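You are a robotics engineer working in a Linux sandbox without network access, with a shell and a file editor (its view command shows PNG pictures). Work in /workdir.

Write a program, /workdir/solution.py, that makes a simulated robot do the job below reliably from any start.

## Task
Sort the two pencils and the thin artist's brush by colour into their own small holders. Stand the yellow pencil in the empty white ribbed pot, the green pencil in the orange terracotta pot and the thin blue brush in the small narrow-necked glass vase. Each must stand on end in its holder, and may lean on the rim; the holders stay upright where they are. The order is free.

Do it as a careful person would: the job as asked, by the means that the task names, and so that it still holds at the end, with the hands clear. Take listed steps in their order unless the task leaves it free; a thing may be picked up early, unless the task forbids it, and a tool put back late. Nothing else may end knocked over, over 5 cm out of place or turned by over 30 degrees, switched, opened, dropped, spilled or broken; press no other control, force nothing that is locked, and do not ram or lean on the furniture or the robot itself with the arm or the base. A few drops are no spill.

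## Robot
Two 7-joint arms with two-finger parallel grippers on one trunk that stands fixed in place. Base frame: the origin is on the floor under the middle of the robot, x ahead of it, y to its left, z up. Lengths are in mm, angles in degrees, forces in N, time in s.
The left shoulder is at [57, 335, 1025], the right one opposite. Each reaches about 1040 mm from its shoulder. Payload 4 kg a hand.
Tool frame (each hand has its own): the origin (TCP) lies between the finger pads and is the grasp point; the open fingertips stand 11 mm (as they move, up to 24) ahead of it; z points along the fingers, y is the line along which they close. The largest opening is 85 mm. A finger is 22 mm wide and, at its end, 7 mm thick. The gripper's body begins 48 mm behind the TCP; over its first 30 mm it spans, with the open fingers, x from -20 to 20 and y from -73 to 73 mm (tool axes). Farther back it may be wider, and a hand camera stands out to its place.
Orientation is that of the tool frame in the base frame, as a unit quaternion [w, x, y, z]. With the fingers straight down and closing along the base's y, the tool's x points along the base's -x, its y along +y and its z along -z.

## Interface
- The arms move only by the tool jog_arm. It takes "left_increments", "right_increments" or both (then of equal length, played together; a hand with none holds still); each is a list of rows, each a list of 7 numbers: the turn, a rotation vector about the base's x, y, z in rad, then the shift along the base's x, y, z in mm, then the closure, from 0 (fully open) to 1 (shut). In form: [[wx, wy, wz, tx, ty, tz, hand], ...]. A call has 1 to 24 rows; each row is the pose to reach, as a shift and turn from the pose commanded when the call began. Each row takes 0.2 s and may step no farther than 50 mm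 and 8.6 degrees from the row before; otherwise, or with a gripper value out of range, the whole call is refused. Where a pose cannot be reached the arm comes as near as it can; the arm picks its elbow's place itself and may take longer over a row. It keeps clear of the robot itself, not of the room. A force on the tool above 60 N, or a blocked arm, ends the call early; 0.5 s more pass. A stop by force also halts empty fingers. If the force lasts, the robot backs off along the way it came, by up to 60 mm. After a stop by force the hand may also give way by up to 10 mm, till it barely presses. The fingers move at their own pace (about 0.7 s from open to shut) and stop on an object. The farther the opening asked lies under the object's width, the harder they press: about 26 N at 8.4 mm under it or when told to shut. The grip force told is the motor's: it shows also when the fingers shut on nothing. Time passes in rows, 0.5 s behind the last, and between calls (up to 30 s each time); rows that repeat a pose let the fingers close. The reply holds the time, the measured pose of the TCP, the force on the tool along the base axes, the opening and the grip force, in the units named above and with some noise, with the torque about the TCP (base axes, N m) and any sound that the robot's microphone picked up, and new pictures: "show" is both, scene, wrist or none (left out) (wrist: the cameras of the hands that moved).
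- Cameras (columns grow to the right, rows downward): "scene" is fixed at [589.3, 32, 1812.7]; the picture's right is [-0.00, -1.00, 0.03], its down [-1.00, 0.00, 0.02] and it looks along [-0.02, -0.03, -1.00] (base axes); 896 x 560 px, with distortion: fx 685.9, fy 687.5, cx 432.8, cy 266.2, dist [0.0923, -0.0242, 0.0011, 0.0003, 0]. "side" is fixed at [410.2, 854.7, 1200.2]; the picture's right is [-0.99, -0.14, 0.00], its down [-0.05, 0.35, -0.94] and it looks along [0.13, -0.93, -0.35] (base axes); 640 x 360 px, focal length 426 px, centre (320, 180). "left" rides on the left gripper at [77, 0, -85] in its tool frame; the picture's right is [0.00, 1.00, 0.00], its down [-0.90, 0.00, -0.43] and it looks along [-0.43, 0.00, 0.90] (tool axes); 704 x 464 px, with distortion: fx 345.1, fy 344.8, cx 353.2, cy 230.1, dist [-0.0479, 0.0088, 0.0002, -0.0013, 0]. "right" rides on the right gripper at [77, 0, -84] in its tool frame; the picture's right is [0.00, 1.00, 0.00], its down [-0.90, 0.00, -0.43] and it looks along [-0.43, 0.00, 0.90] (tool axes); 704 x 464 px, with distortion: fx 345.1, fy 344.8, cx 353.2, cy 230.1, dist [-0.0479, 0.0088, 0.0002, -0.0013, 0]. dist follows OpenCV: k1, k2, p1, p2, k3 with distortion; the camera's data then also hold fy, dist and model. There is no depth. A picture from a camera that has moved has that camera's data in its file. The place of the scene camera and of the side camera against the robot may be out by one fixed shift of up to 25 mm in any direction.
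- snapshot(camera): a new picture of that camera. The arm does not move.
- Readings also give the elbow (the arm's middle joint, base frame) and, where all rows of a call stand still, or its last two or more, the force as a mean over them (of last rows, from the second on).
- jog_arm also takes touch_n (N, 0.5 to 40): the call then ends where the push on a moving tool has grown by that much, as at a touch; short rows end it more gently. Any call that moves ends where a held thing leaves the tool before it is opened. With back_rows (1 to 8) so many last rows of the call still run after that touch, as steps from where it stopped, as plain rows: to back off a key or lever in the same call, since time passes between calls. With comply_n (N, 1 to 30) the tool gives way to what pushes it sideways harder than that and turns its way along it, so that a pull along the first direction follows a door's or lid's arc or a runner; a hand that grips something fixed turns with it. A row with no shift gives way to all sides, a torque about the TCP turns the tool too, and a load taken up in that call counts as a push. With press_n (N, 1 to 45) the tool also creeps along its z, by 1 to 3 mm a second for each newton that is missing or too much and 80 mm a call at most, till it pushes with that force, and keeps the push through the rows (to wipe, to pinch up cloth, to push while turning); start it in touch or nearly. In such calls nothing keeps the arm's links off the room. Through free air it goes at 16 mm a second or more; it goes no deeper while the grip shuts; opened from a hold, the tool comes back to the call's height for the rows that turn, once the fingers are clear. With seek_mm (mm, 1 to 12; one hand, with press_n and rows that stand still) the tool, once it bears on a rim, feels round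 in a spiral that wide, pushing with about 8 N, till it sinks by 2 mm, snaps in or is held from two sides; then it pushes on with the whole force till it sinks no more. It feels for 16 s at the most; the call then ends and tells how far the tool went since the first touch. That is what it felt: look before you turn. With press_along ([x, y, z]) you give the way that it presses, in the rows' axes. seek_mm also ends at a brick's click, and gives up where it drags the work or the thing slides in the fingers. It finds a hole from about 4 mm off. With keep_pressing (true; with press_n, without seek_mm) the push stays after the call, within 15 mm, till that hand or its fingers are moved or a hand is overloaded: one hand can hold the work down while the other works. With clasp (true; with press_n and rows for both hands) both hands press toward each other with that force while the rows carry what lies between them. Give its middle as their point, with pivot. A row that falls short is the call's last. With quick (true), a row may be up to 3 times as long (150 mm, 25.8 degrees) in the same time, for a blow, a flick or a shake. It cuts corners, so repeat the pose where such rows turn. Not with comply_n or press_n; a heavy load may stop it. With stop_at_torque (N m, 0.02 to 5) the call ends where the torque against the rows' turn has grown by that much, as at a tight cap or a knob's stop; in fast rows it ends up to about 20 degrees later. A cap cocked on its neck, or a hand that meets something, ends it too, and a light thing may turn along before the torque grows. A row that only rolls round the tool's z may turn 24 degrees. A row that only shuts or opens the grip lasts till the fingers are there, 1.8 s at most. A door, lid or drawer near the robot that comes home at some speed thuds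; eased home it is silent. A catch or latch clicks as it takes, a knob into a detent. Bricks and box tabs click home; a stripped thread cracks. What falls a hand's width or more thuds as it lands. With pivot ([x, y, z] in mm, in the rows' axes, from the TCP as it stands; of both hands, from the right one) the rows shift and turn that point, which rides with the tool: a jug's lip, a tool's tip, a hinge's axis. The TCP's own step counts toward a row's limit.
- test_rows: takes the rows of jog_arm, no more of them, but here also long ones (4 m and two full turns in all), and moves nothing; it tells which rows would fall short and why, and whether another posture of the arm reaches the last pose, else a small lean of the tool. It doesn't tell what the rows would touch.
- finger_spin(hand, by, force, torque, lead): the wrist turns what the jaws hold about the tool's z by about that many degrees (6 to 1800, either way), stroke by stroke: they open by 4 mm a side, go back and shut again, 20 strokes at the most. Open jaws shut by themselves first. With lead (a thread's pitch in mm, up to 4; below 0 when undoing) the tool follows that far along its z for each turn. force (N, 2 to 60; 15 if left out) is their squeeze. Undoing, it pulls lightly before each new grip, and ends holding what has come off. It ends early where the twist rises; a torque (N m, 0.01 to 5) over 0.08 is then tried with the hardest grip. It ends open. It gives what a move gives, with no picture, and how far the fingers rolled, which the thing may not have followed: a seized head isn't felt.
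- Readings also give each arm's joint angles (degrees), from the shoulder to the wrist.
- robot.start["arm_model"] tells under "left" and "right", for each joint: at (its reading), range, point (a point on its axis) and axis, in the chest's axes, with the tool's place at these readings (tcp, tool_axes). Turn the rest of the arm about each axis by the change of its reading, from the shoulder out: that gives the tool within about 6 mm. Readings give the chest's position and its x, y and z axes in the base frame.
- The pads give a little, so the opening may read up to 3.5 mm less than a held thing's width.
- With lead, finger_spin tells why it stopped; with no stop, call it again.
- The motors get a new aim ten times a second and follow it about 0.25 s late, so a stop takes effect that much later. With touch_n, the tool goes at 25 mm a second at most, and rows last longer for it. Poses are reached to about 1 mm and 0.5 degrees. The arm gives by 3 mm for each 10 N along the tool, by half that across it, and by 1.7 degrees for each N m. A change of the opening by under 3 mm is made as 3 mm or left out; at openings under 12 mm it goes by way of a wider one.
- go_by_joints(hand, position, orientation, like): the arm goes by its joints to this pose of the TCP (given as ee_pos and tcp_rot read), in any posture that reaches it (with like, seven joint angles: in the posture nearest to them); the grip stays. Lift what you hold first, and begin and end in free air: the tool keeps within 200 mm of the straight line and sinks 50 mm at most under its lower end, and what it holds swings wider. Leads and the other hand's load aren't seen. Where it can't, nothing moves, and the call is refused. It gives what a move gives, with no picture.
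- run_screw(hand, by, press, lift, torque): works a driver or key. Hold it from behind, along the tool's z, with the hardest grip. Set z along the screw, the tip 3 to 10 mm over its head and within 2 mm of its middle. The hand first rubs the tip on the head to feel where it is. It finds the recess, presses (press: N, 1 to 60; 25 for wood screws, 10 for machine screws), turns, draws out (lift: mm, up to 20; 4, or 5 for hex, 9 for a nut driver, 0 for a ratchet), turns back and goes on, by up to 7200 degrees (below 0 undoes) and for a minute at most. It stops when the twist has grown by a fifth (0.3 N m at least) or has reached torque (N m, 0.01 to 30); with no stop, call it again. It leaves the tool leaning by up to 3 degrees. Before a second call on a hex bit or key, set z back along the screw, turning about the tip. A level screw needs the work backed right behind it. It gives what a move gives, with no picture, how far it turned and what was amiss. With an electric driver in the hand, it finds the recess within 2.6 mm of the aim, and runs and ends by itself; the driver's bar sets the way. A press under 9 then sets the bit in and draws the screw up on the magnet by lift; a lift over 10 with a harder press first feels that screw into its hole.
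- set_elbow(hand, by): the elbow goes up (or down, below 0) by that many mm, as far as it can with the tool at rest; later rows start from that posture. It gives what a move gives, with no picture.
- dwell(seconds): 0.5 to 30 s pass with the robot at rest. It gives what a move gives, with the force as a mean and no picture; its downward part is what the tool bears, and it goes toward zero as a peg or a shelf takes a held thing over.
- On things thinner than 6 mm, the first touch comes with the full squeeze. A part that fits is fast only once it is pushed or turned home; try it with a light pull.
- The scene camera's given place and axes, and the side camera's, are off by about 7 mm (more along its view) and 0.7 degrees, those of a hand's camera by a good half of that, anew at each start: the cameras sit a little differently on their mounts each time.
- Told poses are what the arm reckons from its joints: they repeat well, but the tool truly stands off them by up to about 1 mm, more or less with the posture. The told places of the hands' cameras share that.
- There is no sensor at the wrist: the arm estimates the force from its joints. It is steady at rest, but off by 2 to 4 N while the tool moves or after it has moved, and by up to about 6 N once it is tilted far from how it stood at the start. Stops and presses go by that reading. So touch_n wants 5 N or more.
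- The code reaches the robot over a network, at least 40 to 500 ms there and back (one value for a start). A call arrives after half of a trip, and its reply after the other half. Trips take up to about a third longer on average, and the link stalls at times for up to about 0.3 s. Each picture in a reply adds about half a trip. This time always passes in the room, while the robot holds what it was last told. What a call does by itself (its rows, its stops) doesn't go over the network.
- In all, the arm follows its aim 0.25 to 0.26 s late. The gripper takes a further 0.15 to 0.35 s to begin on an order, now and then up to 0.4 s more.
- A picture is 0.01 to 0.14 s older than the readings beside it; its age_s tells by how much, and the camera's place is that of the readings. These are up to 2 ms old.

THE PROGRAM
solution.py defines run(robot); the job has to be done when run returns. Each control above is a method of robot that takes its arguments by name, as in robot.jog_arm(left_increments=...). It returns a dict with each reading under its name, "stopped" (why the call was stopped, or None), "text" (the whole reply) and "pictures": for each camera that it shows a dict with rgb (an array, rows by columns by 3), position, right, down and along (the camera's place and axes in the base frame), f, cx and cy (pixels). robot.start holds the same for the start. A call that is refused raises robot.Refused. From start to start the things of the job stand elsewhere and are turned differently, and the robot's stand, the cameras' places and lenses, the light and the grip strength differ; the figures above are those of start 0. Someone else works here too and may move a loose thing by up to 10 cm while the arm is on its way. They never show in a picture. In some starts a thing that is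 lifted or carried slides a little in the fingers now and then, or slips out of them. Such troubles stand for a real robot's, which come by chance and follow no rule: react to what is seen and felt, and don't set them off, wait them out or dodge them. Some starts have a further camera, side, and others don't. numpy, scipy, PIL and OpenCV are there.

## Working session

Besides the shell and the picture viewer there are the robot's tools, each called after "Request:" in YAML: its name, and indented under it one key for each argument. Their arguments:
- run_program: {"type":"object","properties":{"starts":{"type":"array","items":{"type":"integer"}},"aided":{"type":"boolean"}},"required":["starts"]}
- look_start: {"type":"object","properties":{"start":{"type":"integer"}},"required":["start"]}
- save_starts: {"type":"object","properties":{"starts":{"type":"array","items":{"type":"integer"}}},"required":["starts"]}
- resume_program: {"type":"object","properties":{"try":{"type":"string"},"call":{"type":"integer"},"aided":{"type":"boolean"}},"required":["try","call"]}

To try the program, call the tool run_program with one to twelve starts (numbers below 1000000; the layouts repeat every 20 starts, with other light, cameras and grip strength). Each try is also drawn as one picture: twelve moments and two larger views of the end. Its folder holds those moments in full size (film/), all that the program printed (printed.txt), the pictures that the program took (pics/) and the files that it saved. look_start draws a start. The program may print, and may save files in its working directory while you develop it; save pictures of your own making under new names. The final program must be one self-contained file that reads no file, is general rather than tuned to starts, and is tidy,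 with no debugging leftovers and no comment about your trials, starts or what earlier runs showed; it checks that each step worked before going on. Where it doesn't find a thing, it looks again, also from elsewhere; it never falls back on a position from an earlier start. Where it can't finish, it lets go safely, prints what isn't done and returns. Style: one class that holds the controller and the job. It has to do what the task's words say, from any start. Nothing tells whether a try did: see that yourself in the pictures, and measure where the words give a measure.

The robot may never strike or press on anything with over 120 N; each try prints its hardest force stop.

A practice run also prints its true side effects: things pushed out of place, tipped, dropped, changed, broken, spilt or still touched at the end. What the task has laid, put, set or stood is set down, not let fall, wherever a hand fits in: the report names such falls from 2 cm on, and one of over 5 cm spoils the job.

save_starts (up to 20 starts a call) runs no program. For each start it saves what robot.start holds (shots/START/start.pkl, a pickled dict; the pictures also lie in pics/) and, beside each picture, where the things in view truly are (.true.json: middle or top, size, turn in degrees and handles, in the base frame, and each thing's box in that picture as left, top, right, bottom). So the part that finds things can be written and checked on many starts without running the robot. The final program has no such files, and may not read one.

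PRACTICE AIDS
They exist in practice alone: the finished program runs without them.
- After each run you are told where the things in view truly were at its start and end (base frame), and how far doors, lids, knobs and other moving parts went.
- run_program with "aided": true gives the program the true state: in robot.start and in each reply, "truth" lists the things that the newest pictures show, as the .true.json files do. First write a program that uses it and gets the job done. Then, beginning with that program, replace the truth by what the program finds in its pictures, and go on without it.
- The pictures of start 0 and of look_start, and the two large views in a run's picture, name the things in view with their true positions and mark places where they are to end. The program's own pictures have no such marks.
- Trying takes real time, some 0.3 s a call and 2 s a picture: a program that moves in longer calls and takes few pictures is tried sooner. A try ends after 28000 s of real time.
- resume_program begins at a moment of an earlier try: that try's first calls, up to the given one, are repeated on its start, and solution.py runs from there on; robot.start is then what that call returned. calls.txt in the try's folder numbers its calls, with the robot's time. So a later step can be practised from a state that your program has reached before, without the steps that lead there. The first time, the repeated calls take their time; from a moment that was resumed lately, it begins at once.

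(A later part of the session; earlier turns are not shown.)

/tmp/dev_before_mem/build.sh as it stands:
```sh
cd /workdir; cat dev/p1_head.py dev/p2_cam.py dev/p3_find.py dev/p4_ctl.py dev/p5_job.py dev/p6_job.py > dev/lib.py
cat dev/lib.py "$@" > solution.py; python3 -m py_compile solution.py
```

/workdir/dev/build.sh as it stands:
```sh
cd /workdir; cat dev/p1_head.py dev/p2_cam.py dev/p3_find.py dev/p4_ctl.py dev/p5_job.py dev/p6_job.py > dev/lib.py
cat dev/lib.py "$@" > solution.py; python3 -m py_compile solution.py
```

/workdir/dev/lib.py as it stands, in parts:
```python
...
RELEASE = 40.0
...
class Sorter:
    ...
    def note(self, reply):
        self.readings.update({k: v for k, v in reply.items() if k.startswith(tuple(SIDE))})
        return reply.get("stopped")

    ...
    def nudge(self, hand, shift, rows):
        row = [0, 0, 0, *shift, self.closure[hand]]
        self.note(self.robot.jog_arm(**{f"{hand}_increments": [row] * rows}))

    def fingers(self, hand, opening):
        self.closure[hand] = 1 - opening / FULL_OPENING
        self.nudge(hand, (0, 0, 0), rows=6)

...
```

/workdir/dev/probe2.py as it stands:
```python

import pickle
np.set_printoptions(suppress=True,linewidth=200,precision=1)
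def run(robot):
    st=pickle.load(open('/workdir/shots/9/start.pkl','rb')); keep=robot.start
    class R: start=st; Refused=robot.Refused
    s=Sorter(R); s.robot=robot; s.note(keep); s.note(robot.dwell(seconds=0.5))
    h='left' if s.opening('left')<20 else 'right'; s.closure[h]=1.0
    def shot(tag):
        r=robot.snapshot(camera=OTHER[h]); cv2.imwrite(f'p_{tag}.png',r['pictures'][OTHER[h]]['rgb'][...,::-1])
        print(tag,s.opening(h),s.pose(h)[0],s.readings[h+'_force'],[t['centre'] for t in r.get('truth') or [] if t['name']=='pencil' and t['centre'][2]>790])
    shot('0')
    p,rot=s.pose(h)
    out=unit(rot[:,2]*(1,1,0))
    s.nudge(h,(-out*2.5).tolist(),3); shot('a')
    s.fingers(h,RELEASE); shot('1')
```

Request:
run_program:
  starts: [502,503,508,510,512,513,514,515,516,517,518,519]

```text
start 502: the program ran to its end; ended at 372 s after 148 calls; force stops 0; side effects: none; picture: runs/036_start502/film.png
truly, at the start (base frame, mm): pencil middle [641.0, 99.0, 764.0], turned -119.0 degrees; ribbed pot middle [846.0, 71.0, 807.0], turned -91.0 degrees; pencil middle [486.0, -14.0, 764.0], turned 112.0 degrees; spare pot top [680.0, -94.0, 767.0], turned -57.0 degrees; art brush middle [538.0, -224.0, 765.0], turned 95.0 degrees; bud vase top [635.0, -254.0, 772.0], turned 108.0 degrees; bud vase middle [635.0, -254.0, 835.0], turned 108.0 degrees; rubber stamp middle [725.0, -370.0, 799.0], turned -90.0 degrees; terracotta pot middle [680.0, -94.0, 809.0], turned -57.0 degrees; small moss ball middle [745.0, 285.0, 850.0], turned -90.0 degrees
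truly, at the end (base frame, mm): pencil middle [863.0, 29.0, 851.0], turned 109.0 degrees; ribbed pot middle [846.0, 71.0, 807.0], turned -91.0 degrees; pencil middle [725.0, -77.0, 851.0], turned 32.0 degrees; spare pot top [680.0, -94.0, 767.0], turned -57.0 degrees; art brush middle [634.0, -256.0, 885.0], turned 35.0 degrees; bud vase top [635.0, -254.0, 772.0], turned 108.0 degrees; hand vacuum power button middle [766.0, 483.0, 912.0], slid to -0.0 (shut 0.0, open 2.0)
truly, parts that move: hand vacuum power button slides from 0 (shut) to 2 (open) mm: -0 at the start, -0 to -0 on the way, -0 at the end; right table drawer slides from 0 (shut) to 290 (open) mm: 0 at the start, 0 to 0 on the way, 0 at the end; ink pad lid turns from 0 (shut) to 172 (open) degrees: 172 at the start, 172 to 172 on the way, 172 at the end; specimen scale tare button slides from 0 (shut) to 2 (open) mm: -0 at the start, -0 to -0 on the way, -0 at the end
Trying again: the yellow pencil is not where it was seen.

start 503: the program ran to its end; ended at 346 s after 149 calls; force stops 0; side effects: none; picture: runs/036_start503/film.png
truly, at the start (base frame, mm): pencil middle [557.0, 294.0, 764.0], turned 110.0 degrees; ribbed pot middle [822.0, 175.0, 807.0], turned -12.0 degrees; pencil middle [543.0, 60.0, 764.0], turned -132.0 degrees; spare pot top [786.0, 18.0, 767.0], turned -80.0 degrees; art brush middle [656.0, 32.0, 765.0], turned 75.0 degrees; bud vase top [623.0, -344.0, 772.0], turned 117.0 degrees; bud vase middle [623.0, -344.0, 835.0], turned 117.0 degrees
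truly, at the end (base frame, mm): pencil middle [867.0, 166.0, 851.0], turned 0.0 degrees; ribbed pot middle [822.0, 175.0, 807.0], turned -12.0 degrees; pencil middle [831.0, 37.0, 852.0], turned 23.0 degrees; spare pot top [786.0, 18.0, 767.0], turned -79.0 degrees; art brush middle [622.0, -344.0, 884.0], turned 32.0 degrees; bud vase top [623.0, -344.0, 772.0], turned 117.0 degrees
truly, parts that move: hand vacuum power button slides from 0 (shut) to 2 (open) mm: -0 at the start, -0 to -0 on the way, -0 at the end; left table drawer slides from 0 (shut) to 290 (open) mm: 0 at the start, 0 to 0 on the way, 0 at the end; ink pad lid turns from 0 (shut) to 172 (open) degrees: 172 at the start, 172 to 172 on the way, 172 at the end; right table drawer slides from 0 (shut) to 290 (open) mm: 0 at the start, 0 to 0 on the way, 0 at the end; specimen scale tare button slides from 0 (shut) to 2 (open) mm: -0 at the start, -0 to -0 on the way, -0 at the end
Trying again: the green pencil is not where it was seen.

start 508: the program ran to its end; ended at 482 s after 189 calls; force stops 0; side effects: none; picture: runs/036_start508/film.png
truly, at the start (base frame, mm): pencil middle [467.0, 185.0, 764.0], turned 42.0 degrees; ribbed pot middle [719.0, 35.0, 807.0], turned 87.0 degrees; pencil middle [458.0, -3.0, 764.0], turned -108.0 degrees; spare pot top [680.0, -100.0, 767.0], turned -90.0 degrees; art brush middle [570.0, -184.0, 765.0], turned 98.0 degrees; bud vase top [519.0, -469.0, 772.0], turned -50.0 degrees; bud vase middle [519.0, -469.0, 835.0], turned -50.0 degrees; rubber stamp middle [625.0, -370.0, 799.0], turned -90.0 degrees; small moss ball middle [645.0, 285.0, 850.0], turned -90.0 degrees; moss crumb middle [632.0, 153.0, 764.0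], turned -59.0 degrees; moss crumb middle [614.0, 203.0, 763.0], turned -22.0 degrees; moss crumb middle [640.0, 215.0, 764.0], turned 2.0 degrees; moss crumb middle [670.0, 194.0, 764.0], turned -75.0 degrees; ink pad middle [715.0, -295.0, 766.0], turned -81.0 degrees; grey pot middle [645.0, 285.0, 791.0], turned -90.0 degrees; terracotta pot middle [680.0, -100.0, 809.0], turned -90.0 degrees
truly, at the end (base frame, mm): pencil middle [757.0, 60.0, 851.0], turned 38.0 degrees; ribbed pot middle [719.0, 35.0, 807.0], turned 87.0 degrees; pencil middle [719.0, -129.0, 852.0], turned -35.0 degrees; spare pot top [680.0, -100.0, 767.0], turned -90.0 degrees; art brush middle [519.0, -469.0, 885.0], turned 69.0 degrees; bud vase top [519.0, -469.0, 772.0], turned -50.0 degrees; hand vacuum power button middle [666.0, 483.0, 912.0], slid to -0.0 (shut 0.0, open 2.0); bud vase middle [519.0, -469.0, 835.0], turned -50.0 degrees; hand vacuum middle [660.0, 563.0, 836.0], turned -86.0 degrees; small moss ball middle [645.0, 285.0, 850.0], turned -90.0 degrees
truly, parts that move: hand vacuum power button slides from 0 (shut) to 2 (open) mm: -0 at the start, -0 to -0 on the way, -0 at the end; ink pad lid turns from 0 (shut) to 172 (open) degrees: 172 at the start, 172 to 172 on the way, 172 at the end; specimen scale tare button slides from 0 (shut) to 2 (open) mm: -0 at the start, -0 to -0 on the way, -0 at the end
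Trying again: the blue brush is not where it was seen.
Trying again: the blue brush has slipped out of the fingers.

start 510: the program ran to its end; ended at 342 s after 162 calls; force stops 0; side effects: none; picture: runs/036_start510/film.png
truly, at the start (base frame, mm): pencil middle [470.0, 322.0, 764.0], turned 175.0 degrees; ribbed pot middle [961.0, 36.0, 807.0], turned -3.0 degrees; pencil middle [451.0, 129.0, 764.0], turned -27.0 degrees; spare pot top [730.0, 0.0, 767.0], turned -90.0 degrees; art brush middle [549.0, 13.0, 765.0], turned 24.0 degrees; bud vase top [459.0, -246.0, 772.0], turned 35.0 degrees; small moss ball middle [695.0, 385.0, 850.0], turned -90.0 degrees; moss crumb middle [664.0, 303.0, 763.0], turned -22.0 degrees; grey pot middle [695.0, 385.0, 791.0], turned -90.0 degrees; bud vase middle [459.0, -246.0, 835.0], turned 35.0 degrees; moss crumb middle [682.0, 253.0, 764.0], turned -59.0 degrees; moss crumb middle [690.0, 315.0, 764.0], turned 2.0 degrees; moss crumb middle [720.0, 294.0, 764.0], turned -75.0 degrees; hand vacuum power button middle [716.0, 583.0, 912.0], slid to -0.0 (shut 0.0, open 2.0); moss crumb middle [742.0, 329.0, 764.0], turned 8.0 degrees
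truly, at the end (base frame, mm): pencil middle [975.0, 53.0, 829.0], turned 49.0 degrees; ribbed pot middle [961.0, 36.0, 807.0], turned -3.0 degrees; pencil middle [777.0, -9.0, 852.0], turned -13.0 degrees; spare pot top [730.0, 0.0, 767.0], turned -90.0 degrees; art brush middle [459.0, -246.0, 885.0], turned -63.0 degrees; bud vase top [459.0, -246.0, 772.0], turned 35.0 degrees; hand vacuum power button middle [716.0, 583.0, 912.0], slid to -0.0 (shut 0.0, open 2.0); small moss ball middle [695.0, 385.0, 850.0], turned -90.0 degrees
truly, parts that move: hand vacuum power button slides from 0 (shut) to 2 (open) mm: -0 at the start, -0 to -0 on the way, -0 at the end; specimen scale tare button slides from 0 (shut) to 2 (open) mm: -0 at the start, -0 to -0 on the way, -0 at the end; left table drawer slides from 0 (shut) to 290 (open) mm: 0 at the start, 0 to 0 on the way, 0 at the end; ink pad lid turns from 0 (shut) to 172 (open) degrees: 172 at the start, 172 to 172 on the way, 172 at the end; fossils drawer slides from 0 (shut) to 150 (open) mm: 0 at the start, 0 to 0 on the way, 0 at the end; labels drawer slides from 0 (shut) to 150 (open) mm: 0 at the start, 0 to 0 on the way, 0 at the end; desk lamp switch slides from 0 (shut) to 2 (open) mm: -0 at the start, -0 to -0 on the way, -0 at the end; shells drawer slides from 0 (shut) to 150 (open) mm: 0 at the start, 0 to 0 on the way, 0 at the end
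Trying again: the yellow pencil has slipped out of the fingers.

start 512: the program ran to its end; ended at 454 s after 177 calls; force stops 0; side effects: none; picture: runs/036_start512/film.png
truly, at the start (base frame, mm): pencil middle [624.0, 207.0, 764.0], turned 86.0 degrees; ribbed pot middle [761.0, 127.0, 807.0], turned 0.0 degrees; pencil middle [504.0, 122.0, 764.0], turned 1.0 degrees; spare pot top [735.0, -25.0, 767.0], turned 7.0 degrees; art brush middle [531.0, 43.0, 765.0], turned 10.0 degrees; bud vase top [532.0, -308.0, 772.0], turned 115.0 degrees; bud vase middle [532.0, -308.0, 835.0], turned 115.0 degrees; rubber stamp middle [675.0, -270.0, 799.0], turned -90.0 degrees; terracotta pot middle [735.0, -25.0, 809.0], turned 7.0 degrees; small moss ball middle [695.0, 385.0, 850.0], turned -90.0 degrees; moss crumb middle [682.0, 253.0, 764.0], turned -59.0 degrees; moss crumb middle [664.0, 303.0, 763.0], turned -22.0 degrees
truly, at the end (base frame, mm): pencil middle [803.0, 144.0, 851.0], turned 19.0 degrees; ribbed pot middle [761.0, 127.0, 807.0], turned 0.0 degrees; pencil middle [779.0, -44.0, 852.0], turned -21.0 degrees; spare pot top [735.0, -25.0, 767.0], turned 7.0 degrees; art brush middle [531.0, -308.0, 885.0], turned -73.0 degrees; bud vase top [532.0, -308.0, 772.0], turned 115.0 degrees; hand vacuum power button middle [716.0, 583.0, 912.0], slid to -0.0 (shut 0.0, open 2.0); bud vase middle [532.0, -308.0, 835.0], turned 115.0 degrees; small moss ball middle [695.0, 385.0, 850.0], turned -90.0 degrees
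truly, parts that move: hand vacuum power button slides from 0 (shut) to 2 (open) mm: -0 at the start, -0 to -0 on the way, -0 at the end; specimen scale tare button slides from 0 (shut) to 2 (open) mm: -0 at the start, -0 to -0 on the way, -0 at the end; right table drawer slides from 0 (shut) to 290 (open) mm: 0 at the start, 0 to 0 on the way, 0 at the end; ink pad lid turns from 0 (shut) to 172 (open) degrees: 172 at the start, 172 to 172 on the way, 172 at the end; fossils drawer slides from 0 (shut) to 150 (open) mm: 0 at the start, 0 to 0 on the way, 0 at the end
Trying again: the green pencil has slipped out of the fingers.
Trying again: the blue brush has slipped out of the fingers.

start 513: the program ran to its end; ended at 423 s after 186 calls; force stops 0; side effects: none; picture: runs/036_start513/film.png
truly, at the start (base frame, mm): pencil middle [539.0, 146.0, 764.0], turned -109.0 degrees; ribbed pot middle [819.0, 111.0, 807.0], turned -172.0 degrees; pencil middle [469.0, -33.0, 764.0], turned -177.0 degrees; spare pot top [665.0, 70.0, 767.0], turned -84.0 degrees; art brush middle [563.0, -106.0, 765.0], turned 167.0 degrees; bud vase top [580.0, -342.0, 772.0], turned -175.0 degrees; terracotta pot middle [665.0, 70.0, 809.0], turned -84.0 degrees; small moss ball middle [695.0, 335.0, 850.0], turned -90.0 degrees; bud vase middle [580.0, -342.0, 835.0], turned -175.0 degrees; moss crumb middle [664.0, 253.0, 763.0], turned -22.0 degrees; moss crumb middle [682.0, 203.0, 764.0], turned -59.0 degrees; moss crumb middle [690.0, 265.0, 764.0], turned 2.0 degrees; grey pot middle [695.0, 335.0, 791.0], turned -90.0 degrees; moss crumb middle [720.0, 244.0, 764.0], turned -75.0 degrees
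truly, at the end (base frame, mm): pencil middle [863.0, 99.0, 851.0], turned -15.0 degrees; ribbed pot middle [819.0, 111.0, 807.0], turned -172.0 degrees; pencil middle [708.0, 50.0, 852.0], turned -23.0 degrees; spare pot top [665.0, 70.0, 767.0], turned -84.0 degrees; art brush middle [580.0, -342.0, 885.0], turned 42.0 degrees; bud vase top [580.0, -342.0, 772.0], turned -175.0 degrees; hand vacuum power button middle [716.0, 533.0, 912.0], slid to -0.0 (shut 0.0, open 2.0); bud vase middle [580.0, -342.0, 835.0], turned -175.0 degrees
truly, parts that move: hand vacuum power button slides from 0 (shut) to 2 (open) mm: -0 at the start, -0 to -0 on the way, -0 at the end; specimen scale tare button slides from 0 (shut) to 2 (open) mm: -0 at the start, -0 to -0 on the way, -0 at the end; right table drawer slides from 0 (shut) to 290 (open) mm: 0 at the start, 0 to 0 on the way, 0 at the end; ink pad lid turns from 0 (shut) to 172 (open) degrees: 172 at the start, 172 to 172 on the way, 172 at the end
Trying again: the yellow pencil is not where it was seen.
Trying again: the green pencil has slipped out of the fingers.
Trying again: the blue brush has slipped out of the fingers.

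start 514: the program ran to its end; ended at 402 s after 168 calls; force stops 0; side effects: none; picture: runs/036_start514/film.png
truly, at the start (base frame, mm): pencil middle [563.0, 99.0, 764.0], turned 115.0 degrees; ribbed pot middle [790.0, 61.0, 807.0], turned -17.0 degrees; pencil middle [463.0, -5.0, 764.0], turned 62.0 degrees; spare pot top [948.0, -33.0, 767.0], turned -88.0 degrees; art brush middle [608.0, -130.0, 765.0], turned 83.0 degrees; bud vase top [503.0, -208.0, 772.0], turned 68.0 degrees; bud vase middle [503.0, -208.0, 835.0], turned 68.0 degrees; rubber stamp middle [725.0, -370.0, 799.0], turned -90.0 degrees; small moss ball middle [745.0, 285.0, 850.0], turned -90.0 degrees; ink pad middle [815.0, -295.0, 766.0], turned -81.0 degrees
truly, at the end (base frame, mm): pencil middle [834.0, 49.0, 851.0], turned 11.0 degrees; ribbed pot middle [790.0, 61.0, 807.0], turned -17.0 degrees; pencil middle [928.0, -77.0, 852.0], turned -116.0 degrees; spare pot top [948.0, -33.0, 767.0], turned -88.0 degrees; art brush middle [503.0, -208.0, 885.0], turned 87.0 degrees; bud vase top [503.0, -208.0, 772.0], turned 68.0 degrees; hand vacuum power button middle [766.0, 483.0, 912.0], slid to -0.0 (shut 0.0, open 2.0)
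truly, parts that move: hand vacuum power button slides from 0 (shut) to 2 (open) mm: -0 at the start, -0 to -0 on the way, -0 at the end; ink pad lid turns from 0 (shut) to 172 (open) degrees: 172 at the start, 172 to 172 on the way, 172 at the end; fossils drawer slides from 0 (shut) to 150 (open) mm: 0 at the start, 0 to 0 on the way, 0 at the end; labels drawer slides from 0 (shut) to 150 (open) mm: 0 at the start, 0 to 0 on the way, 0 at the end; shells drawer slides from 0 (shut) to 150 (open) mm: 0 at the start, 0 to 0 on the way, 0 at the end; specimen scale tare button slides from 0 (shut) to 2 (open) mm: -0 at the start, -0 to -0 on the way, -0 at the end
Trying again: the green pencil is not where it was seen.
Trying again: the green pencil has slipped out of the fingers.

start 515: the program ran to its end; ended at 314 s after 136 calls; force stops 0; side effects: none; picture: runs/036_start515/film.png
truly, at the start (base frame, mm): pencil middle [513.0, 162.0, 764.0], turned 12.0 degrees; ribbed pot middle [845.0, 75.0, 807.0], turned 17.0 degrees; pencil middle [493.0, 20.0, 764.0], turned 152.0 degrees; spare pot top [789.0, -75.0, 767.0], turned 93.0 degrees; art brush middle [655.0, -128.0, 765.0], turned -121.0 degrees; bud vase top [656.0, -394.0, 772.0], turned 79.0 degrees; small moss ball middle [745.0, 285.0, 850.0], turned -90.0 degrees; moss crumb middle [714.0, 203.0, 763.0], turned -22.0 degrees; moss crumb middle [732.0, 153.0, 764.0], turned -59.0 degrees; bud vase middle [656.0, -394.0, 835.0], turned 79.0 degrees; moss crumb middle [740.0, 215.0, 764.0], turned 2.0 degrees
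truly, at the end (base frame, mm): pencil middle [885.0, 53.0, 851.0], turned -25.0 degrees; ribbed pot middle [845.0, 75.0, 807.0], turned 17.0 degrees; pencil middle [821.0, -40.0, 852.0], turned 56.0 degrees; spare pot top [789.0, -75.0, 767.0], turned 93.0 degrees; art brush middle [655.0, -393.0, 885.0], turned 28.0 degrees; bud vase top [656.0, -394.0, 772.0], turned 79.0 degrees; hand vacuum power button middle [766.0, 483.0, 912.0], slid to -0.0 (shut 0.0, open 2.0)
truly, parts that move: hand vacuum power button slides from 0 (shut) to 2 (open) mm: -0 at the start, -0 to -0 on the way, -0 at the end; ink pad lid turns from 0 (shut) to 172 (open) degrees: 172 at the start, 172 to 172 on the way, 172 at the end; left table drawer slides from 0 (shut) to 290 (open) mm: 0 at the start, 0 to 0 on the way, 0 at the end; specimen scale tare button slides from 0 (shut) to 2 (open) mm: -0 at the start, -0 to -0 on the way, -0 at the end

start 516: the program ran to its end; ended at 425 s after 174 calls; force stops 0; side effects: none; picture: runs/036_start516/film.png
truly, at the start (base frame, mm): pencil middle [486.0, 195.0, 764.0], turned 148.0 degrees; ribbed pot middle [818.0, 242.0, 807.0], turned -79.0 degrees; pencil middle [530.0, 100.0, 764.0], turned 0.0 degrees; spare pot top [792.0, 77.0, 767.0], turned -117.0 degrees; art brush middle [450.0, -11.0, 765.0], turned 134.0 degrees; bud vase top [515.0, -207.0, 772.0], turned 123.0 degrees; bud vase middle [515.0, -207.0, 835.0], turned 123.0 degrees; rubber stamp middle [675.0, -270.0, 799.0], turned -90.0 degrees
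truly, at the end (base frame, mm): pencil middle [862.0, 231.0, 852.0], turned -11.0 degrees; ribbed pot middle [818.0, 242.0, 807.0], turned -79.0 degrees; pencil middle [832.0, 104.0, 852.0], turned 32.0 degrees; spare pot top [792.0, 77.0, 767.0], turned -117.0 degrees; art brush middle [515.0, -209.0, 885.0], turned 110.0 degrees; bud vase top [515.0, -207.0, 772.0], turned 123.0 degrees; hand vacuum power button middle [716.0, 583.0, 912.0], slid to -0.0 (shut 0.0, open 2.0); small moss ball middle [695.0, 385.0, 850.0], turned -90.0 degrees
truly, parts that move: hand vacuum power button slides from 0 (shut) to 2 (open) mm: -0 at the start, -0 to -0 on the way, -0 at the end; specimen scale tare button slides from 0 (shut) to 2 (open) mm: -0 at the start, -0 to -0 on the way, -0 at the end; ink pad lid turns from 0 (shut) to 172 (open) degrees: 172 at the start, 172 to 172 on the way, 172 at the end; fossils drawer slides from 0 (shut) to 150 (open) mm: 0 at the start, 0 to 0 on the way, 0 at the end; shells drawer slides from 0 (shut) to 150 (open) mm: 0 at the start, 0 to 0 on the way, 0 at the end
Trying again: the yellow pencil has slipped out of the fingers.
Trying again: the green pencil is not where it was seen.

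start 517: the program ran to its end; ended at 315 s after 135 calls; force stops 0; side effects: none; picture: runs/036_start517/film.png
truly, at the start (base frame, mm): pencil middle [393.0, 116.0, 764.0], turned -5.0 degrees; ribbed pot middle [709.0, 50.0, 807.0], turned 90.0 degrees; pencil middle [450.0, -3.0, 764.0], turned 155.0 degrees; spare pot top [847.0, -38.0, 767.0], turned -94.0 degrees; art brush middle [492.0, -216.0, 765.0], turned -95.0 degrees; bud vase top [428.0, -145.0, 772.0], turned -84.0 degrees; bud vase middle [428.0, -145.0, 835.0], turned -84.0 degrees; small moss ball middle [645.0, 285.0, 850.0], turned -90.0 degrees; moss crumb middle [632.0, 153.0, 764.0], turned -59.0 degrees; moss crumb middle [614.0, 203.0, 763.0], turned -22.0 degrees; moss crumb middle [640.0, 215.0, 764.0], turned 2.0 degrees; grey pot middle [645.0, 285.0, 791.0], turned -90.0 degrees; moss crumb middle [670.0, 194.0, 764.0], turned -75.0 degrees; rubber stamp middle [625.0, -370.0, 799.0], turned -90.0 degrees; moss crumb middle [692.0, 229.0, 764.0], turned 8.0 degrees
truly, at the end (base frame, mm): pencil middle [750.0, 31.0, 851.0], turned -19.0 degrees; ribbed pot middle [709.0, 50.0, 807.0], turned 90.0 degrees; pencil middle [870.0, 4.0, 851.0], turned 72.0 degrees; spare pot top [847.0, -38.0, 767.0], turned -94.0 degrees; art brush middle [428.0, -145.0, 885.0], turned 119.0 degrees; bud vase top [428.0, -145.0, 772.0], turned -84.0 degrees; hand vacuum power button middle [666.0, 483.0, 912.0], slid to -0.0 (shut 0.0, open 2.0); hand vacuum middle [660.0, 563.0, 836.0], turned -86.0 degrees; small moss ball middle [645.0, 285.0, 850.0], turned -90.0 degrees
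truly, parts that move: hand vacuum power button slides from 0 (shut) to 2 (open) mm: -0 at the start, -0 to -0 on the way, -0 at the end; ink pad lid turns from 0 (shut) to 172 (open) degrees: 172 at the start, 172 to 172 on the way, 172 at the end; fossils drawer slides from 0 (shut) to 150 (open) mm: 0 at the start, 0 to 0 on the way, 0 at the end; shells drawer slides from 0 (shut) to 150 (open) mm: 0 at the start, 0 to 0 on the way, 0 at the end; desk lamp switch slides from 0 (shut) to 2 (open) mm: -0 at the start, -0 to -0 on the way, -0 at the end; labels drawer slides from 0 (shut) to 150 (open) mm: 0 at the start, 0 to 0 on the way, 0 at the end; specimen scale tare button slides from 0 (shut) to 2 (open) mm: -0 at the start, -0 to -0 on the way, -0 at the end

start 518: the program ran to its end; ended at 399 s after 166 calls; force stops 0; side effects: none; picture: runs/036_start518/film.png
truly, at the start (base frame, mm): pencil middle [543.0, 173.0, 764.0], turned -70.0 degrees; ribbed pot middle [1015.0, 29.0, 807.0], turned 79.0 degrees; pencil middle [464.0, 96.0, 764.0], turned -104.0 degrees; spare pot top [685.0, -194.0, 767.0], turned 83.0 degrees; art brush middle [580.0, -80.0, 765.0], turned 0.0 degrees; bud vase top [548.0, -210.0, 772.0], turned -157.0 degrees; bud vase middle [548.0, -210.0, 835.0], turned -157.0 degrees; small moss ball middle [745.0, 335.0, 850.0], turned -90.0 degrees
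truly, at the end (base frame, mm): pencil middle [998.0, -13.0, 851.0], turned -111.0 degrees; ribbed pot middle [1015.0, 29.0, 807.0], turned 79.0 degrees; pencil middle [732.0, -185.0, 852.0], turned 9.0 degrees; spare pot top [685.0, -194.0, 767.0], turned 83.0 degrees; art brush middle [547.0, -211.0, 885.0], turned -49.0 degrees; bud vase top [548.0, -210.0, 772.0], turned -157.0 degrees; hand vacuum power button middle [766.0, 533.0, 912.0], slid to -0.0 (shut 0.0, open 2.0)
truly, parts that move: left table drawer slides from 0 (shut) to 290 (open) mm: 0 at the start, 0 to 0 on the way, 0 at the end; hand vacuum power button slides from 0 (shut) to 2 (open) mm: -0 at the start, -0 to -0 on the way, -0 at the end; right table drawer slides from 0 (shut) to 290 (open) mm: 0 at the start, 0 to 0 on the way, 0 at the end; fossils drawer slides from 0 (shut) to 150 (open) mm: 0 at the start, 0 to 0 on the way, 0 at the end; labels drawer slides from 0 (shut) to 150 (open) mm: 0 at the start, 0 to 0 on the way, 0 at the end; ink pad lid turns from 0 (shut) to 172 (open) degrees: 172 at the start, 172 to 172 on the way, 172 at the end; shells drawer slides from 0 (shut) to 150 (open) mm: 0 at the start, 0 to 0 on the way, 0 at the end; keys drawer slides from 0 (shut) to 150 (open) mm: 0 at the start, 0 to 0 on the way, 0 at the end
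Trying again: the blue brush is not where it was seen.
Trying again: the blue brush has slipped out of the fingers.

start 519: the program ran to its end; ended at 337 s after 149 calls; force stops 0; side effects: none; picture: runs/036_start519/film.png
truly, at the start (base frame, mm): pencil middle [565.0, 210.0, 764.0], turned 66.0 degrees; ribbed pot middle [966.0, -36.0, 807.0], turned 174.0 degrees; pencil middle [438.0, 7.0, 764.0], turned 134.0 degrees; spare pot top [658.0, -2.0, 767.0], turned 71.0 degrees; art brush middle [530.0, -130.0, 765.0], turned 0.0 degrees; bud vase top [499.0, -218.0, 772.0], turned 106.0 degrees; bud vase middle [499.0, -218.0, 835.0], turned 106.0 degrees; terracotta pot middle [658.0, -2.0, 809.0], turned 71.0 degrees; rubber stamp middle [675.0, -370.0, 799.0], turned -90.0 degrees
truly, at the end (base frame, mm): pencil middle [948.0, -78.0, 851.0], turned 65.0 degrees; ribbed pot middle [966.0, -37.0, 807.0], turned 173.0 degrees; pencil middle [696.0, 27.0, 852.0], turned 39.0 degrees; spare pot top [658.0, -2.0, 767.0], turned 71.0 degrees; art brush middle [499.0, -217.0, 884.0], turned 32.0 degrees; bud vase top [499.0, -218.0, 772.0], turned 106.0 degrees; hand vacuum power button middle [716.0, 483.0, 912.0], slid to -0.0 (shut 0.0, open 2.0)
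truly, parts that move: hand vacuum power button slides from 0 (shut) to 2 (open) mm: -0 at the start, -0 to -0 on the way, -0 at the end; ink pad lid turns from 0 (shut) to 172 (open) degrees: 172 at the start, 172 to 172 on the way, 172 at the end; fossils drawer slides from 0 (shut) to 150 (open) mm: 0 at the start, 0 to 0 on the way, 0 at the end; labels drawer slides from 0 (shut) to 150 (open) mm: 0 at the start, 0 to 0 on the way, 0 at the end; shells drawer slides from 0 (shut) to 150 (open) mm: 0 at the start, 0 to 0 on the way, 0 at the end; desk lamp switch slides from 0 (shut) to 2 (open) mm: -0 at the start, -0 to -0 on the way, -0 at the end; keys drawer slides from 0 (shut) to 150 (open) mm: 0 at the start, 0 to 0 on the way, 0 at the end; right table drawer slides from 0 (shut) to 290 (open) mm: 0 at the start, 0 to 0 on the way, 0 at the end
```

View /workdir/runs/036_start510/film.png

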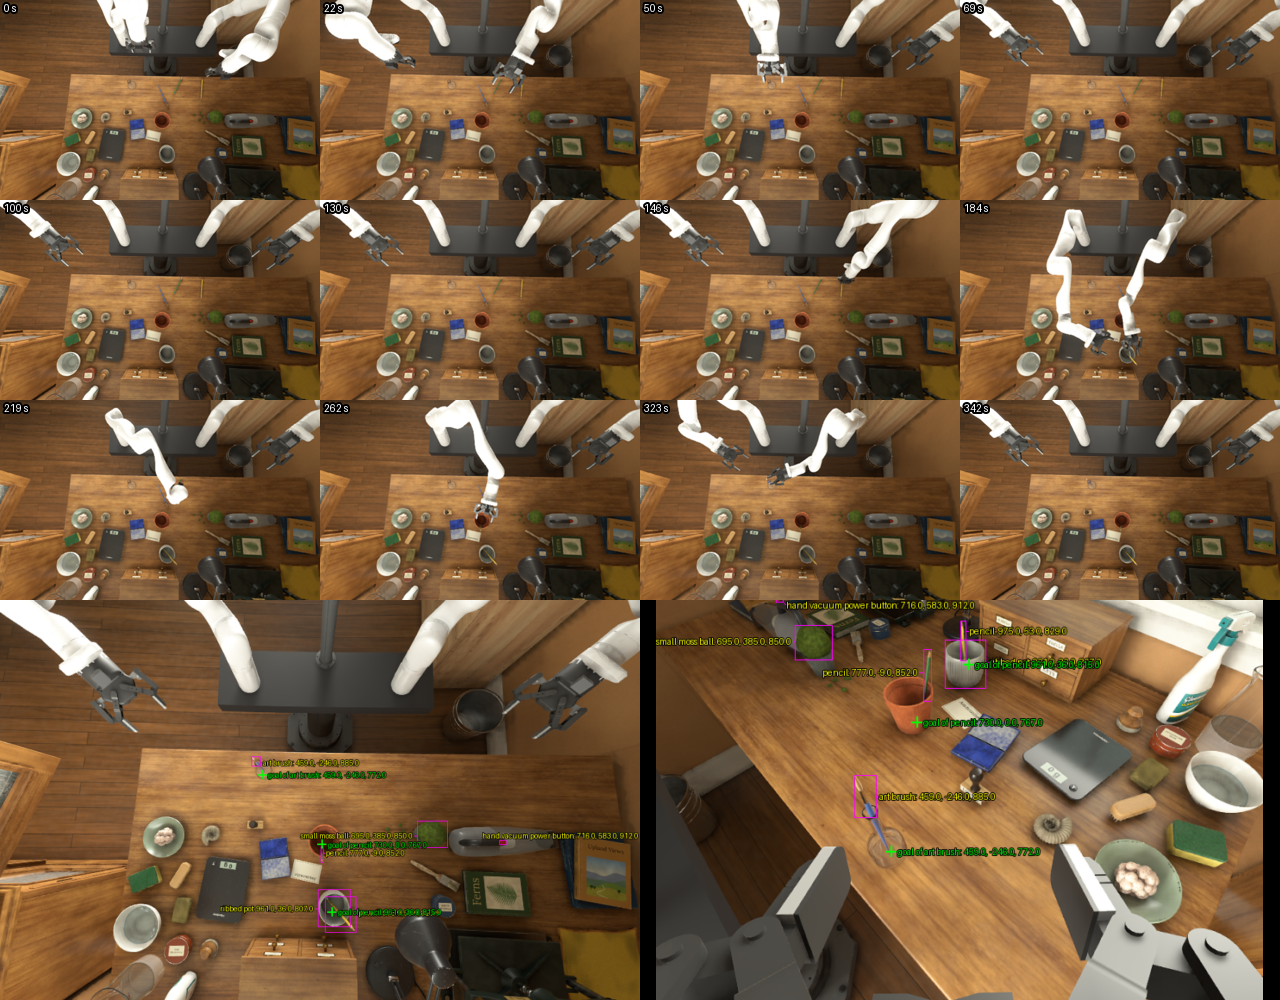

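```bash
cd /workdir; ls runs/036_start510/film runs/036_start510/pics | head -80; cat runs/036_start510/printed.txt
```

```text
runs/036_start510/film:
00_0s.png
01_22s.png
02_50s.png
03_69s.png
04_100s.png
05_130s.png
06_146s.png
07_184s.png
08_219s.png
09_262s.png
10_323s.png
11_342s.png

runs/036_start510/pics:
000_left.json
000_left.png
000_right.json
000_right.png
000_scene.json
000_scene.png
000_side.json
000_side.png
004_left.json
004_left.png
008_left.json
008_left.png
010_left.json
010_left.png
012_left.json
012_left.png
016_left.json
016_left.png
018_left.json
018_left.png
021_left.json
021_left.png
025_left.json
025_left.png
029_right.json
029_right.png
033_right.json
033_right.png
035_right.json
035_right.png
037_right.json
037_right.png
041_right.json
041_right.png
043_right.json
043_right.png
046_right.json
046_right.png
050_right.json
050_right.png
051_scene.json
051_scene.png
052_left.json
052_left.png
054_right.json
054_right.png
055_scene.json
055_scene.png
059_left.json
059_left.png
061_left.json
061_left.png
074_left.json
074_left.png
075_right.json
075_right.png
076_scene.json
076_scene.png
080_left.json
080_left.png
082_left.json
082_left.png
101_right.json
101_right.png
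103_right.json
Trying again: the yellow pencil has slipped out of the fingers.
```

```bash
cd /workdir && sed -n 100,112p runs/036_start510/calls.txt; cat runs/031_start314/calls.txt | awk '$2>272 && $2<292'; python3 - <<'EOF'
s=open('/workdir/dev/probe2.py').read()
i=s.index("    s.nudge(h,")
s=s[:i]+"    s.fingers(h,13); shot('a')\n    s.fingers(h,RELEASE); shot('1')\n    s.note(robot.dwell(seconds=3)); shot('2')\n"
open('/workdir/dev/probe2.py','w').write(s)
EOF
sh dev/build.sh dev/probe2.py
```

```text
100 219.1 s snapshot
101 221.3 s jog_arm
102 221.4 s snapshot
103 222.2 s jog_arm
104 224.5 s jog_arm
105 226.8 s jog_arm
106 228.0 s jog_arm
107 230.1 s jog_arm
108 233.8 s go_by_joints
109 236.8 s go_by_joints
110 240.2 s go_by_joints
111 240.3 s snapshot
112 241.5 s jog_arm
121 272.1 s snapshot
122 275.6 s jog_arm
123 276.0 s snapshot
124 279.3 s jog_arm
125 283.2 s jog_arm
126 285.8 s jog_arm
127 288.8 s jog_arm
128 291.6 s jog_arm
```

Request:
resume_program:
  try: "032_start317"
  call: 96
  aided: true

```text
start 317: the program ran to its end; ended at 242 s after 8 calls; force stops 0; side effects: none; picture: runs/037_start317/film.png
truly, at the start (base frame, mm): pencil middle [393.0, 116.0, 764.0], turned -5.0 degrees; ribbed pot middle [709.0, 50.0, 807.0], turned 90.0 degrees; pencil middle [450.0, -3.0, 764.0], turned 155.0 degrees; spare pot top [847.0, -38.0, 767.0], turned -94.0 degrees; art brush middle [492.0, -216.0, 765.0], turned -95.0 degrees; bud vase top [428.0, -145.0, 772.0], turned -84.0 degrees; bud vase middle [428.0, -145.0, 835.0], turned -84.0 degrees; rubber stamp middle [625.0, -370.0, 799.0], turned -90.0 degrees; small moss ball middle [645.0, 285.0, 850.0], turned -90.0 degrees; moss crumb middle [614.0, 203.0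, 763.0], turned -22.0 degrees; moss crumb middle [632.0, 153.0, 764.0], turned -59.0 degrees; ink pad middle [715.0, -295.0, 766.0], turned -81.0 degrees; moss crumb middle [640.0, 215.0, 764.0], turned 2.0 degrees; grey pot middle [645.0, 285.0, 791.0], turned -90.0 degrees; moss crumb middle [670.0, 194.0, 764.0], turned -75.0 degrees; moss crumb middle [692.0, 229.0, 764.0], turned 8.0 degrees
truly, at the end (base frame, mm): pencil middle [748.0, 29.0, 851.0], turned -18.0 degrees; ribbed pot middle [709.0, 50.0, 807.0], turned 90.0 degrees; pencil middle [860.0, -18.0, 832.0], turned 66.0 degrees; spare pot top [847.0, -38.0, 767.0], turned -94.0 degrees; art brush middle [492.0, -216.0, 765.0], turned -95.0 degrees; terracotta pot middle [847.0, -38.0, 809.0], turned -94.0 degrees; ammonite label card middle [800.0, -165.0, 760.0], turned -101.0 degrees; small moss ball middle [645.0, 285.0, 850.0], turned -90.0 degrees; moss crumb middle [670.0, 194.0, 764.0], turned -75.0 degrees; moss crumb middle [692.0, 229.0, 764.0], turned 8.0 degrees; moss crumb middle [632.0, 153.0, 764.0], turned -59.0 degrees; moss crumb middle [640.0, 215.0, 764.0], turned 2.0 degrees; desk lamp middle [1031.0, 140.0, 988.0], turned -90.0 degrees; moss crumb middle [614.0, 203.0, 763.0], turned -22.0 degrees; grey pot middle [645.0, 285.0, 791.0], turned -90.0 degrees; fossils drawer middle [1125.0, -95.0, 874.0], slid to 0.0 (shut 0.0, open 150.0)
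truly, parts that move: fossils drawer slides from 0 (shut) to 150 (open) mm: 0 at the start, 0 to 0 on the way, 0 at the end
0 7.1 [862.2 -10.  907.4] [8.3, 1.5, -1.3] [[748.0, 29.0, 851.0], [869.0, 1.0, 852.0]]
a 13.3 [862.2 -10.  907.4] [8.4, 1.5, -1.6] [[748.0, 29.0, 851.0], [860.0, -18.0, 832.0]]
1 40.0 [862.2 -10.  907.4] [8.4, 1.5, -1.7] [[748.0, 29.0, 851.0], [860.0, -18.0, 832.0]]
2 40.0 [862.2 -10.  907.4] [8.4, 1.5, -1.7] [[748.0, 29.0, 851.0], [860.0, -18.0, 832.0]]
```

Request:
resume_program:
  try: "032_start405"
  call: 65
  aided: true

```text
start 405: the program ran to its end; ended at 160 s after 8 calls; force stops 0; side effects: none; picture: runs/038_start405/film.png
truly, at the start (base frame, mm): pencil middle [550.0, 318.0, 764.0], turned 123.0 degrees; ribbed pot middle [797.0, 159.0, 807.0], turned -29.0 degrees; pencil middle [431.0, 125.0, 764.0], turned -79.0 degrees; spare pot top [734.0, -13.0, 767.0], turned -9.0 degrees; art brush middle [378.0, -20.0, 765.0], turned 92.0 degrees; bud vase top [579.0, -124.0, 772.0], turned 117.0 degrees; bud vase middle [579.0, -124.0, 835.0], turned 117.0 degrees; rubber stamp middle [675.0, -270.0, 799.0], turned -90.0 degrees; terracotta pot middle [734.0, -13.0, 809.0], turned -9.0 degrees
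truly, at the end (base frame, mm): pencil middle [841.0, 149.0, 851.0], turned 4.0 degrees; ribbed pot middle [797.0, 159.0, 807.0], turned -29.0 degrees; pencil middle [431.0, 125.0, 764.0], turned -79.0 degrees; spare pot top [734.0, -13.0, 767.0], turned -9.0 degrees; art brush middle [378.0, -20.0, 765.0], turned 92.0 degrees; bud vase top [579.0, -124.0, 772.0], turned 117.0 degrees; terracotta pot middle [734.0, -13.0, 809.0], turned -9.0 degrees; ammonite label card middle [850.0, -65.0, 760.0], turned -101.0 degrees; moss crumb middle [682.0, 253.0, 764.0], turned -59.0 degrees; moss crumb middle [720.0, 294.0, 764.0], turned -75.0 degrees; moss crumb middle [742.0, 329.0, 764.0], turned 8.0 degrees; ink pad lid middle [840.0, -183.0, 775.0], turned to 172.0 degrees (shut 0.0, open 172.0); moss crumb middle [690.0, 315.0, 764.0], turned 2.0 degrees; moss crumb middle [664.0, 303.0, 763.0], turned -22.0 degrees; ink pad middle [765.0, -195.0, 766.0], turned -81.0 degrees; small moss ball middle [695.0, 385.0, 850.0], turned -90.0 degrees
truly, parts that move: ink pad lid turns from 0 (shut) to 172 (open) degrees: 172 at the start, 172 to 172 on the way, 172 at the end
0 6.8 [824.9 151.6 907.2] [2.5, 0.8, -0.4] [[840.0, 148.0, 852.0]]
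a 12.7 [824.9 151.6 907.3] [2.6, 0.7, -0.9] [[841.0, 149.0, 851.0]]
1 40.0 [824.8 151.6 907.3] [2.7, 0.8, -0.9] [[841.0, 149.0, 851.0]]
2 40.0 [824.8 151.6 907.3] [2.7, 0.8, -1.1] [[841.0, 149.0, 851.0]]
```

```bash
cd /workdir && cat runs/036_start510/calls.txt | awk '$2>172 && $2<205'; python3 - <<'EOF'
s=open('/workdir/dev/probe2.py').read()
s=s.replace("    s.fingers(h,13); shot('a')","    s.nudge(h,(0,0,1.2),2); shot('up')\n    s.fingers(h,13); shot('a')")
open('/workdir/dev/probe2.py','w').write(s)
EOF
sh dev/build.sh dev/probe2.py
```

```text
81 172.9 s jog_arm
82 172.9 s snapshot
83 175.8 s jog_arm
84 179.4 s jog_arm
85 181.6 s jog_arm
86 184.3 s jog_arm
87 186.7 s jog_arm
88 188.4 s go_by_joints
89 192.8 s go_by_joints
90 197.2 s go_by_joints
91 199.6 s go_by_joints
92 202.0 s go_by_joints
```

Request:
resume_program:
  try: "032_start317"
  call: 96
  aided: true

```text
start 317: the program ran to its end; ended at 244 s after 10 calls; force stops 0; side effects: none; picture: runs/039_start317/film.png
truly, at the start (base frame, mm): pencil middle [393.0, 116.0, 764.0], turned -5.0 degrees; ribbed pot middle [709.0, 50.0, 807.0], turned 90.0 degrees; pencil middle [450.0, -3.0, 764.0], turned 155.0 degrees; spare pot top [847.0, -38.0, 767.0], turned -94.0 degrees; art brush middle [492.0, -216.0, 765.0], turned -95.0 degrees; bud vase top [428.0, -145.0, 772.0], turned -84.0 degrees; bud vase middle [428.0, -145.0, 835.0], turned -84.0 degrees; rubber stamp middle [625.0, -370.0, 799.0], turned -90.0 degrees; small moss ball middle [645.0, 285.0, 850.0], turned -90.0 degrees; moss crumb middle [614.0, 203.0, 763.0], turned -22.0 degrees; moss crumb middle [632.0, 153.0, 764.0], turned -59.0 degrees; ink pad middle [715.0, -295.0, 766.0], turned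 -81.0 degrees; moss crumb middle [640.0, 215.0, 764.0], turned 2.0 degrees; grey pot middle [645.0, 285.0, 791.0], turned -90.0 degrees; moss crumb middle [670.0, 194.0, 764.0], turned -75.0 degrees; moss crumb middle [692.0, 229.0, 764.0], turned 8.0 degrees
truly, at the end (base frame, mm): pencil middle [748.0, 29.0, 851.0], turned -18.0 degrees; ribbed pot middle [709.0, 50.0, 807.0], turned 90.0 degrees; pencil middle [860.0, -18.0, 832.0], turned 67.0 degrees; spare pot top [847.0, -38.0, 767.0], turned -94.0 degrees; art brush middle [492.0, -216.0, 765.0], turned -95.0 degrees; terracotta pot middle [847.0, -38.0, 809.0], turned -94.0 degrees; ammonite label card middle [800.0, -165.0, 760.0], turned -101.0 degrees; small moss ball middle [645.0, 285.0, 850.0], turned -90.0 degrees; moss crumb middle [670.0, 194.0, 764.0], turned -75.0 degrees; moss crumb middle [692.0, 229.0, 764.0], turned 8.0 degrees; moss crumb middle [632.0, 153.0, 764.0], turned -59.0 degrees; moss crumb middle [640.0, 215.0, 764.0], turned 2.0 degrees; desk lamp middle [1031.0, 140.0, 988.0], turned -90.0 degrees; moss crumb middle [614.0, 203.0, 763.0], turned -22.0 degrees; grey pot middle [645.0, 285.0, 791.0], turned -90.0 degrees; fossils drawer middle [1125.0, -95.0, 874.0], slid to 0.0 (shut 0.0, open 150.0)
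truly, parts that move: fossils drawer slides from 0 (shut) to 150 (open) mm: 0 at the start, 0 to 0 on the way, 0 at the end
0 7.1 [862.2 -10.  907.4] [8.3, 1.5, -1.3] [[748.0, 29.0, 851.0], [869.0, 1.0, 852.0]]
up 7.1 [862.1  -9.7 908.1] [7.8, 0.6, -1.7] [[748.0, 29.0, 851.0], [869.0, 1.0, 853.0]]
a 13.3 [862.1  -9.7 908.3] [7.8, 0.6, -1.6] [[748.0, 29.0, 851.0], [860.0, -18.0, 832.0]]
1 40.0 [862.1  -9.7 908.3] [7.7, 0.6, -1.6] [[748.0, 29.0, 851.0], [860.0, -18.0, 832.0]]
2 40.0 [862.1  -9.7 908.3] [7.7, 0.5, -1.6] [[748.0, 29.0, 851.0], [860.0, -18.0, 832.0]]
```

```bash
cd /workdir && python3 - <<'EOF'
s=open('/workdir/dev/probe2.py').read()
s=s.replace("    s.nudge(h,(0,0,1.2),2); shot('up')\n","")
open('/workdir/dev/probe2.py','w').write(s)
EOF
sh dev/build.sh dev/probe2.py
```

```text
(no output)
```

Request:
resume_program:
  try: "036_start510"
  call: 84
  aided: true

```text
start 510: the program ran to its end; ended at 190 s after 8 calls; force stops 0; side effects: none; picture: runs/040_start510/film.png
truly, at the start (base frame, mm): pencil middle [470.0, 322.0, 764.0], turned 175.0 degrees; ribbed pot middle [961.0, 36.0, 807.0], turned -3.0 degrees; pencil middle [451.0, 129.0, 764.0], turned -27.0 degrees; spare pot top [730.0, 0.0, 767.0], turned -90.0 degrees; art brush middle [549.0, 13.0, 765.0], turned 24.0 degrees; bud vase top [459.0, -246.0, 772.0], turned 35.0 degrees; small moss ball middle [695.0, 385.0, 850.0], turned -90.0 degrees; moss crumb middle [664.0, 303.0, 763.0], turned -22.0 degrees; grey pot middle [695.0, 385.0, 791.0], turned -90.0 degrees; bud vase middle [459.0, -246.0, 835.0], turned 35.0 degrees; moss crumb middle [682.0, 253.0, 764.0], turned -59.0 degrees; moss crumb middle [690.0, 315.0, 764.0], turned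 2.0 degrees; moss crumb middle [720.0, 294.0, 764.0], turned -75.0 degrees; hand vacuum power button middle [716.0, 583.0, 912.0], slid to -0.0 (shut 0.0, open 2.0); moss crumb middle [742.0, 329.0, 764.0], turned 8.0 degrees
truly, at the end (base frame, mm): pencil middle [974.0, 54.0, 830.0], turned 47.0 degrees; ribbed pot middle [961.0, 36.0, 807.0], turned -3.0 degrees; pencil middle [451.0, 129.0, 764.0], turned -27.0 degrees; art brush middle [549.0, 13.0, 765.0], turned 24.0 degrees; bud vase top [459.0, -246.0, 772.0], turned 35.0 degrees; ammonite label card middle [850.0, -65.0, 760.0], turned -101.0 degrees; ink pad lid middle [840.0, -183.0, 775.0], turned to 172.0 degrees (shut 0.0, open 172.0); fossils drawer middle [1175.0, 5.0, 874.0], slid to 0.0 (shut 0.0, open 150.0); desk lamp middle [1081.0, 240.0, 988.0], turned -90.0 degrees; terracotta pot middle [730.0, 0.0, 809.0], turned -90.0 degrees; labels drawer middle [1175.0, 5.0, 797.0], slid to 0.0 (shut 0.0, open 150.0); ink pad middle [765.0, -195.0, 766.0], turned -81.0 degrees; desk lamp switch middle [1153.0, 193.0, 782.0], slid to -0.0 (shut 0.0, open 2.0); label cabinet middle [1193.0, -80.0, 845.0], turned -90.0 degrees; shells drawer middle [1175.0, -165.0, 874.0], slid to 0.0 (shut 0.0, open 150.0); rubber stamp middle [675.0, -270.0, 799.0], turned -90.0 degrees
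truly, parts that move: hand vacuum power button slides from 0 (shut) to 2 (open) mm: -0 at the start, -0 to -0 on the way, -0 at the end; specimen scale tare button slides from 0 (shut) to 2 (open) mm: -0 at the start, -0 to -0 on the way, -0 at the end; ink pad lid turns from 0 (shut) to 172 (open) degrees: 172 at the start, 172 to 172 on the way, 172 at the end; fossils drawer slides from 0 (shut) to 150 (open) mm: 0 at the start, 0 to 0 on the way, 0 at the end; labels drawer slides from 0 (shut) to 150 (open) mm: 0 at the start, 0 to 0 on the way, 0 at the end; desk lamp switch slides from 0 (shut) to 2 (open) mm: -0 at the start, -0 to -0 on the way, -0 at the end; shells drawer slides from 0 (shut) to 150 (open) mm: 0 at the start, 0 to 0 on the way, 0 at the end; keys drawer slides from 0 (shut) to 150 (open) mm: 0 at the start, 0 to 0 on the way, 0 at the end
0 6.5 [965.2  73.9 905.8] [-1.8, 1.1, -0.8] [[982.0, 69.0, 852.0]]
a 12.7 [965.1  73.7 904.5] [-2.3, 1.0, -0.7] [[974.0, 54.0, 830.0]]
1 40.0 [964.   74.2 904.6] [-1.4, 0.8, -1.8] [[974.0, 54.0, 830.0]]
2 40.0 [964.   74.2 904.7] [-1.3, 0.9, -1.6] [[974.0, 54.0, 830.0]]
```

Request:
resume_program:
  try: "031_start314"
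  call: 125
  aided: true

```text
start 314: the program ran to its end; ended at 293 s after 8 calls; force stops 0; side effects: none; picture: runs/041_start314/film.png
truly, at the start (base frame, mm): pencil middle [563.0, 99.0, 764.0], turned 115.0 degrees; ribbed pot middle [790.0, 61.0, 807.0], turned -17.0 degrees; pencil middle [463.0, -5.0, 764.0], turned 62.0 degrees; spare pot top [948.0, -33.0, 767.0], turned -88.0 degrees; art brush middle [608.0, -130.0, 765.0], turned 83.0 degrees; bud vase top [503.0, -208.0, 772.0], turned 68.0 degrees; bud vase middle [503.0, -208.0, 835.0], turned 68.0 degrees
truly, at the end (base frame, mm): pencil middle [834.0, 50.0, 851.0], turned -8.0 degrees; ribbed pot middle [790.0, 61.0, 807.0], turned -17.0 degrees; pencil middle [966.0, -49.0, 832.0], turned -30.0 degrees; spare pot top [948.0, -33.0, 767.0], turned -88.0 degrees; art brush middle [608.0, -130.0, 765.0], turned 83.0 degrees; bud vase top [503.0, -208.0, 772.0], turned 68.0 degrees; terracotta pot middle [948.0, -33.0, 809.0], turned -88.0 degrees; ammonite label card middle [900.0, -165.0, 760.0], turned -101.0 degrees; small moss ball middle [745.0, 285.0, 850.0], turned -90.0 degrees; fossils drawer middle [1225.0, -95.0, 874.0], slid to 0.0 (shut 0.0, open 150.0); ink pad lid middle [890.0, -283.0, 775.0], turned to 172.0 degrees (shut 0.0, open 172.0); moss crumb middle [770.0, 194.0, 764.0], turned -75.0 degrees; labels drawer middle [1225.0, -95.0, 797.0], slid to 0.0 (shut 0.0, open 150.0); moss crumb middle [732.0, 153.0, 764.0], turned -59.0 degrees; moss crumb middle [740.0, 215.0, 764.0], turned 2.0 degrees; grey pot middle [745.0, 285.0, 791.0], turned -90.0 degrees
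truly, parts that move: right table drawer slides from 0 (shut) to 290 (open) mm: 0 at the start, 0 to 0 on the way, 0 at the end; ink pad lid turns from 0 (shut) to 172 (open) degrees: 172 at the start, 172 to 172 on the way, 172 at the end; fossils drawer slides from 0 (shut) to 150 (open) mm: 0 at the start, 0 to 0 on the way, 0 at the end; labels drawer slides from 0 (shut) to 150 (open) mm: 0 at the start, 0 to 0 on the way, 0 at the end; shells drawer slides from 0 (shut) to 150 (open) mm: 0 at the start, 0 to 0 on the way, 0 at the end; desk lamp switch slides from 0 (shut) to 2 (open) mm: -0 at the start, -0 to -0 on the way, -0 at the end
0 6.4 [973.  -68.8 907.2] [2.0, -1.4, 0.3] [[834.0, 50.0, 851.0], [986.0, -59.0, 852.0]]
a 12.8 [973.  -69.  907.3] [1.9, -1.6, -0.2] [[834.0, 50.0, 851.0], [966.0, -49.0, 832.0]]
1 40.0 [973.  -69.  907.3] [2.1, -1.7, -0.3] [[834.0, 50.0, 851.0], [966.0, -49.0, 832.0]]
2 40.0 [973.  -69.  907.3] [1.7, -1.7, -0.3] [[834.0, 50.0, 851.0], [966.0, -49.0, 832.0]]
```

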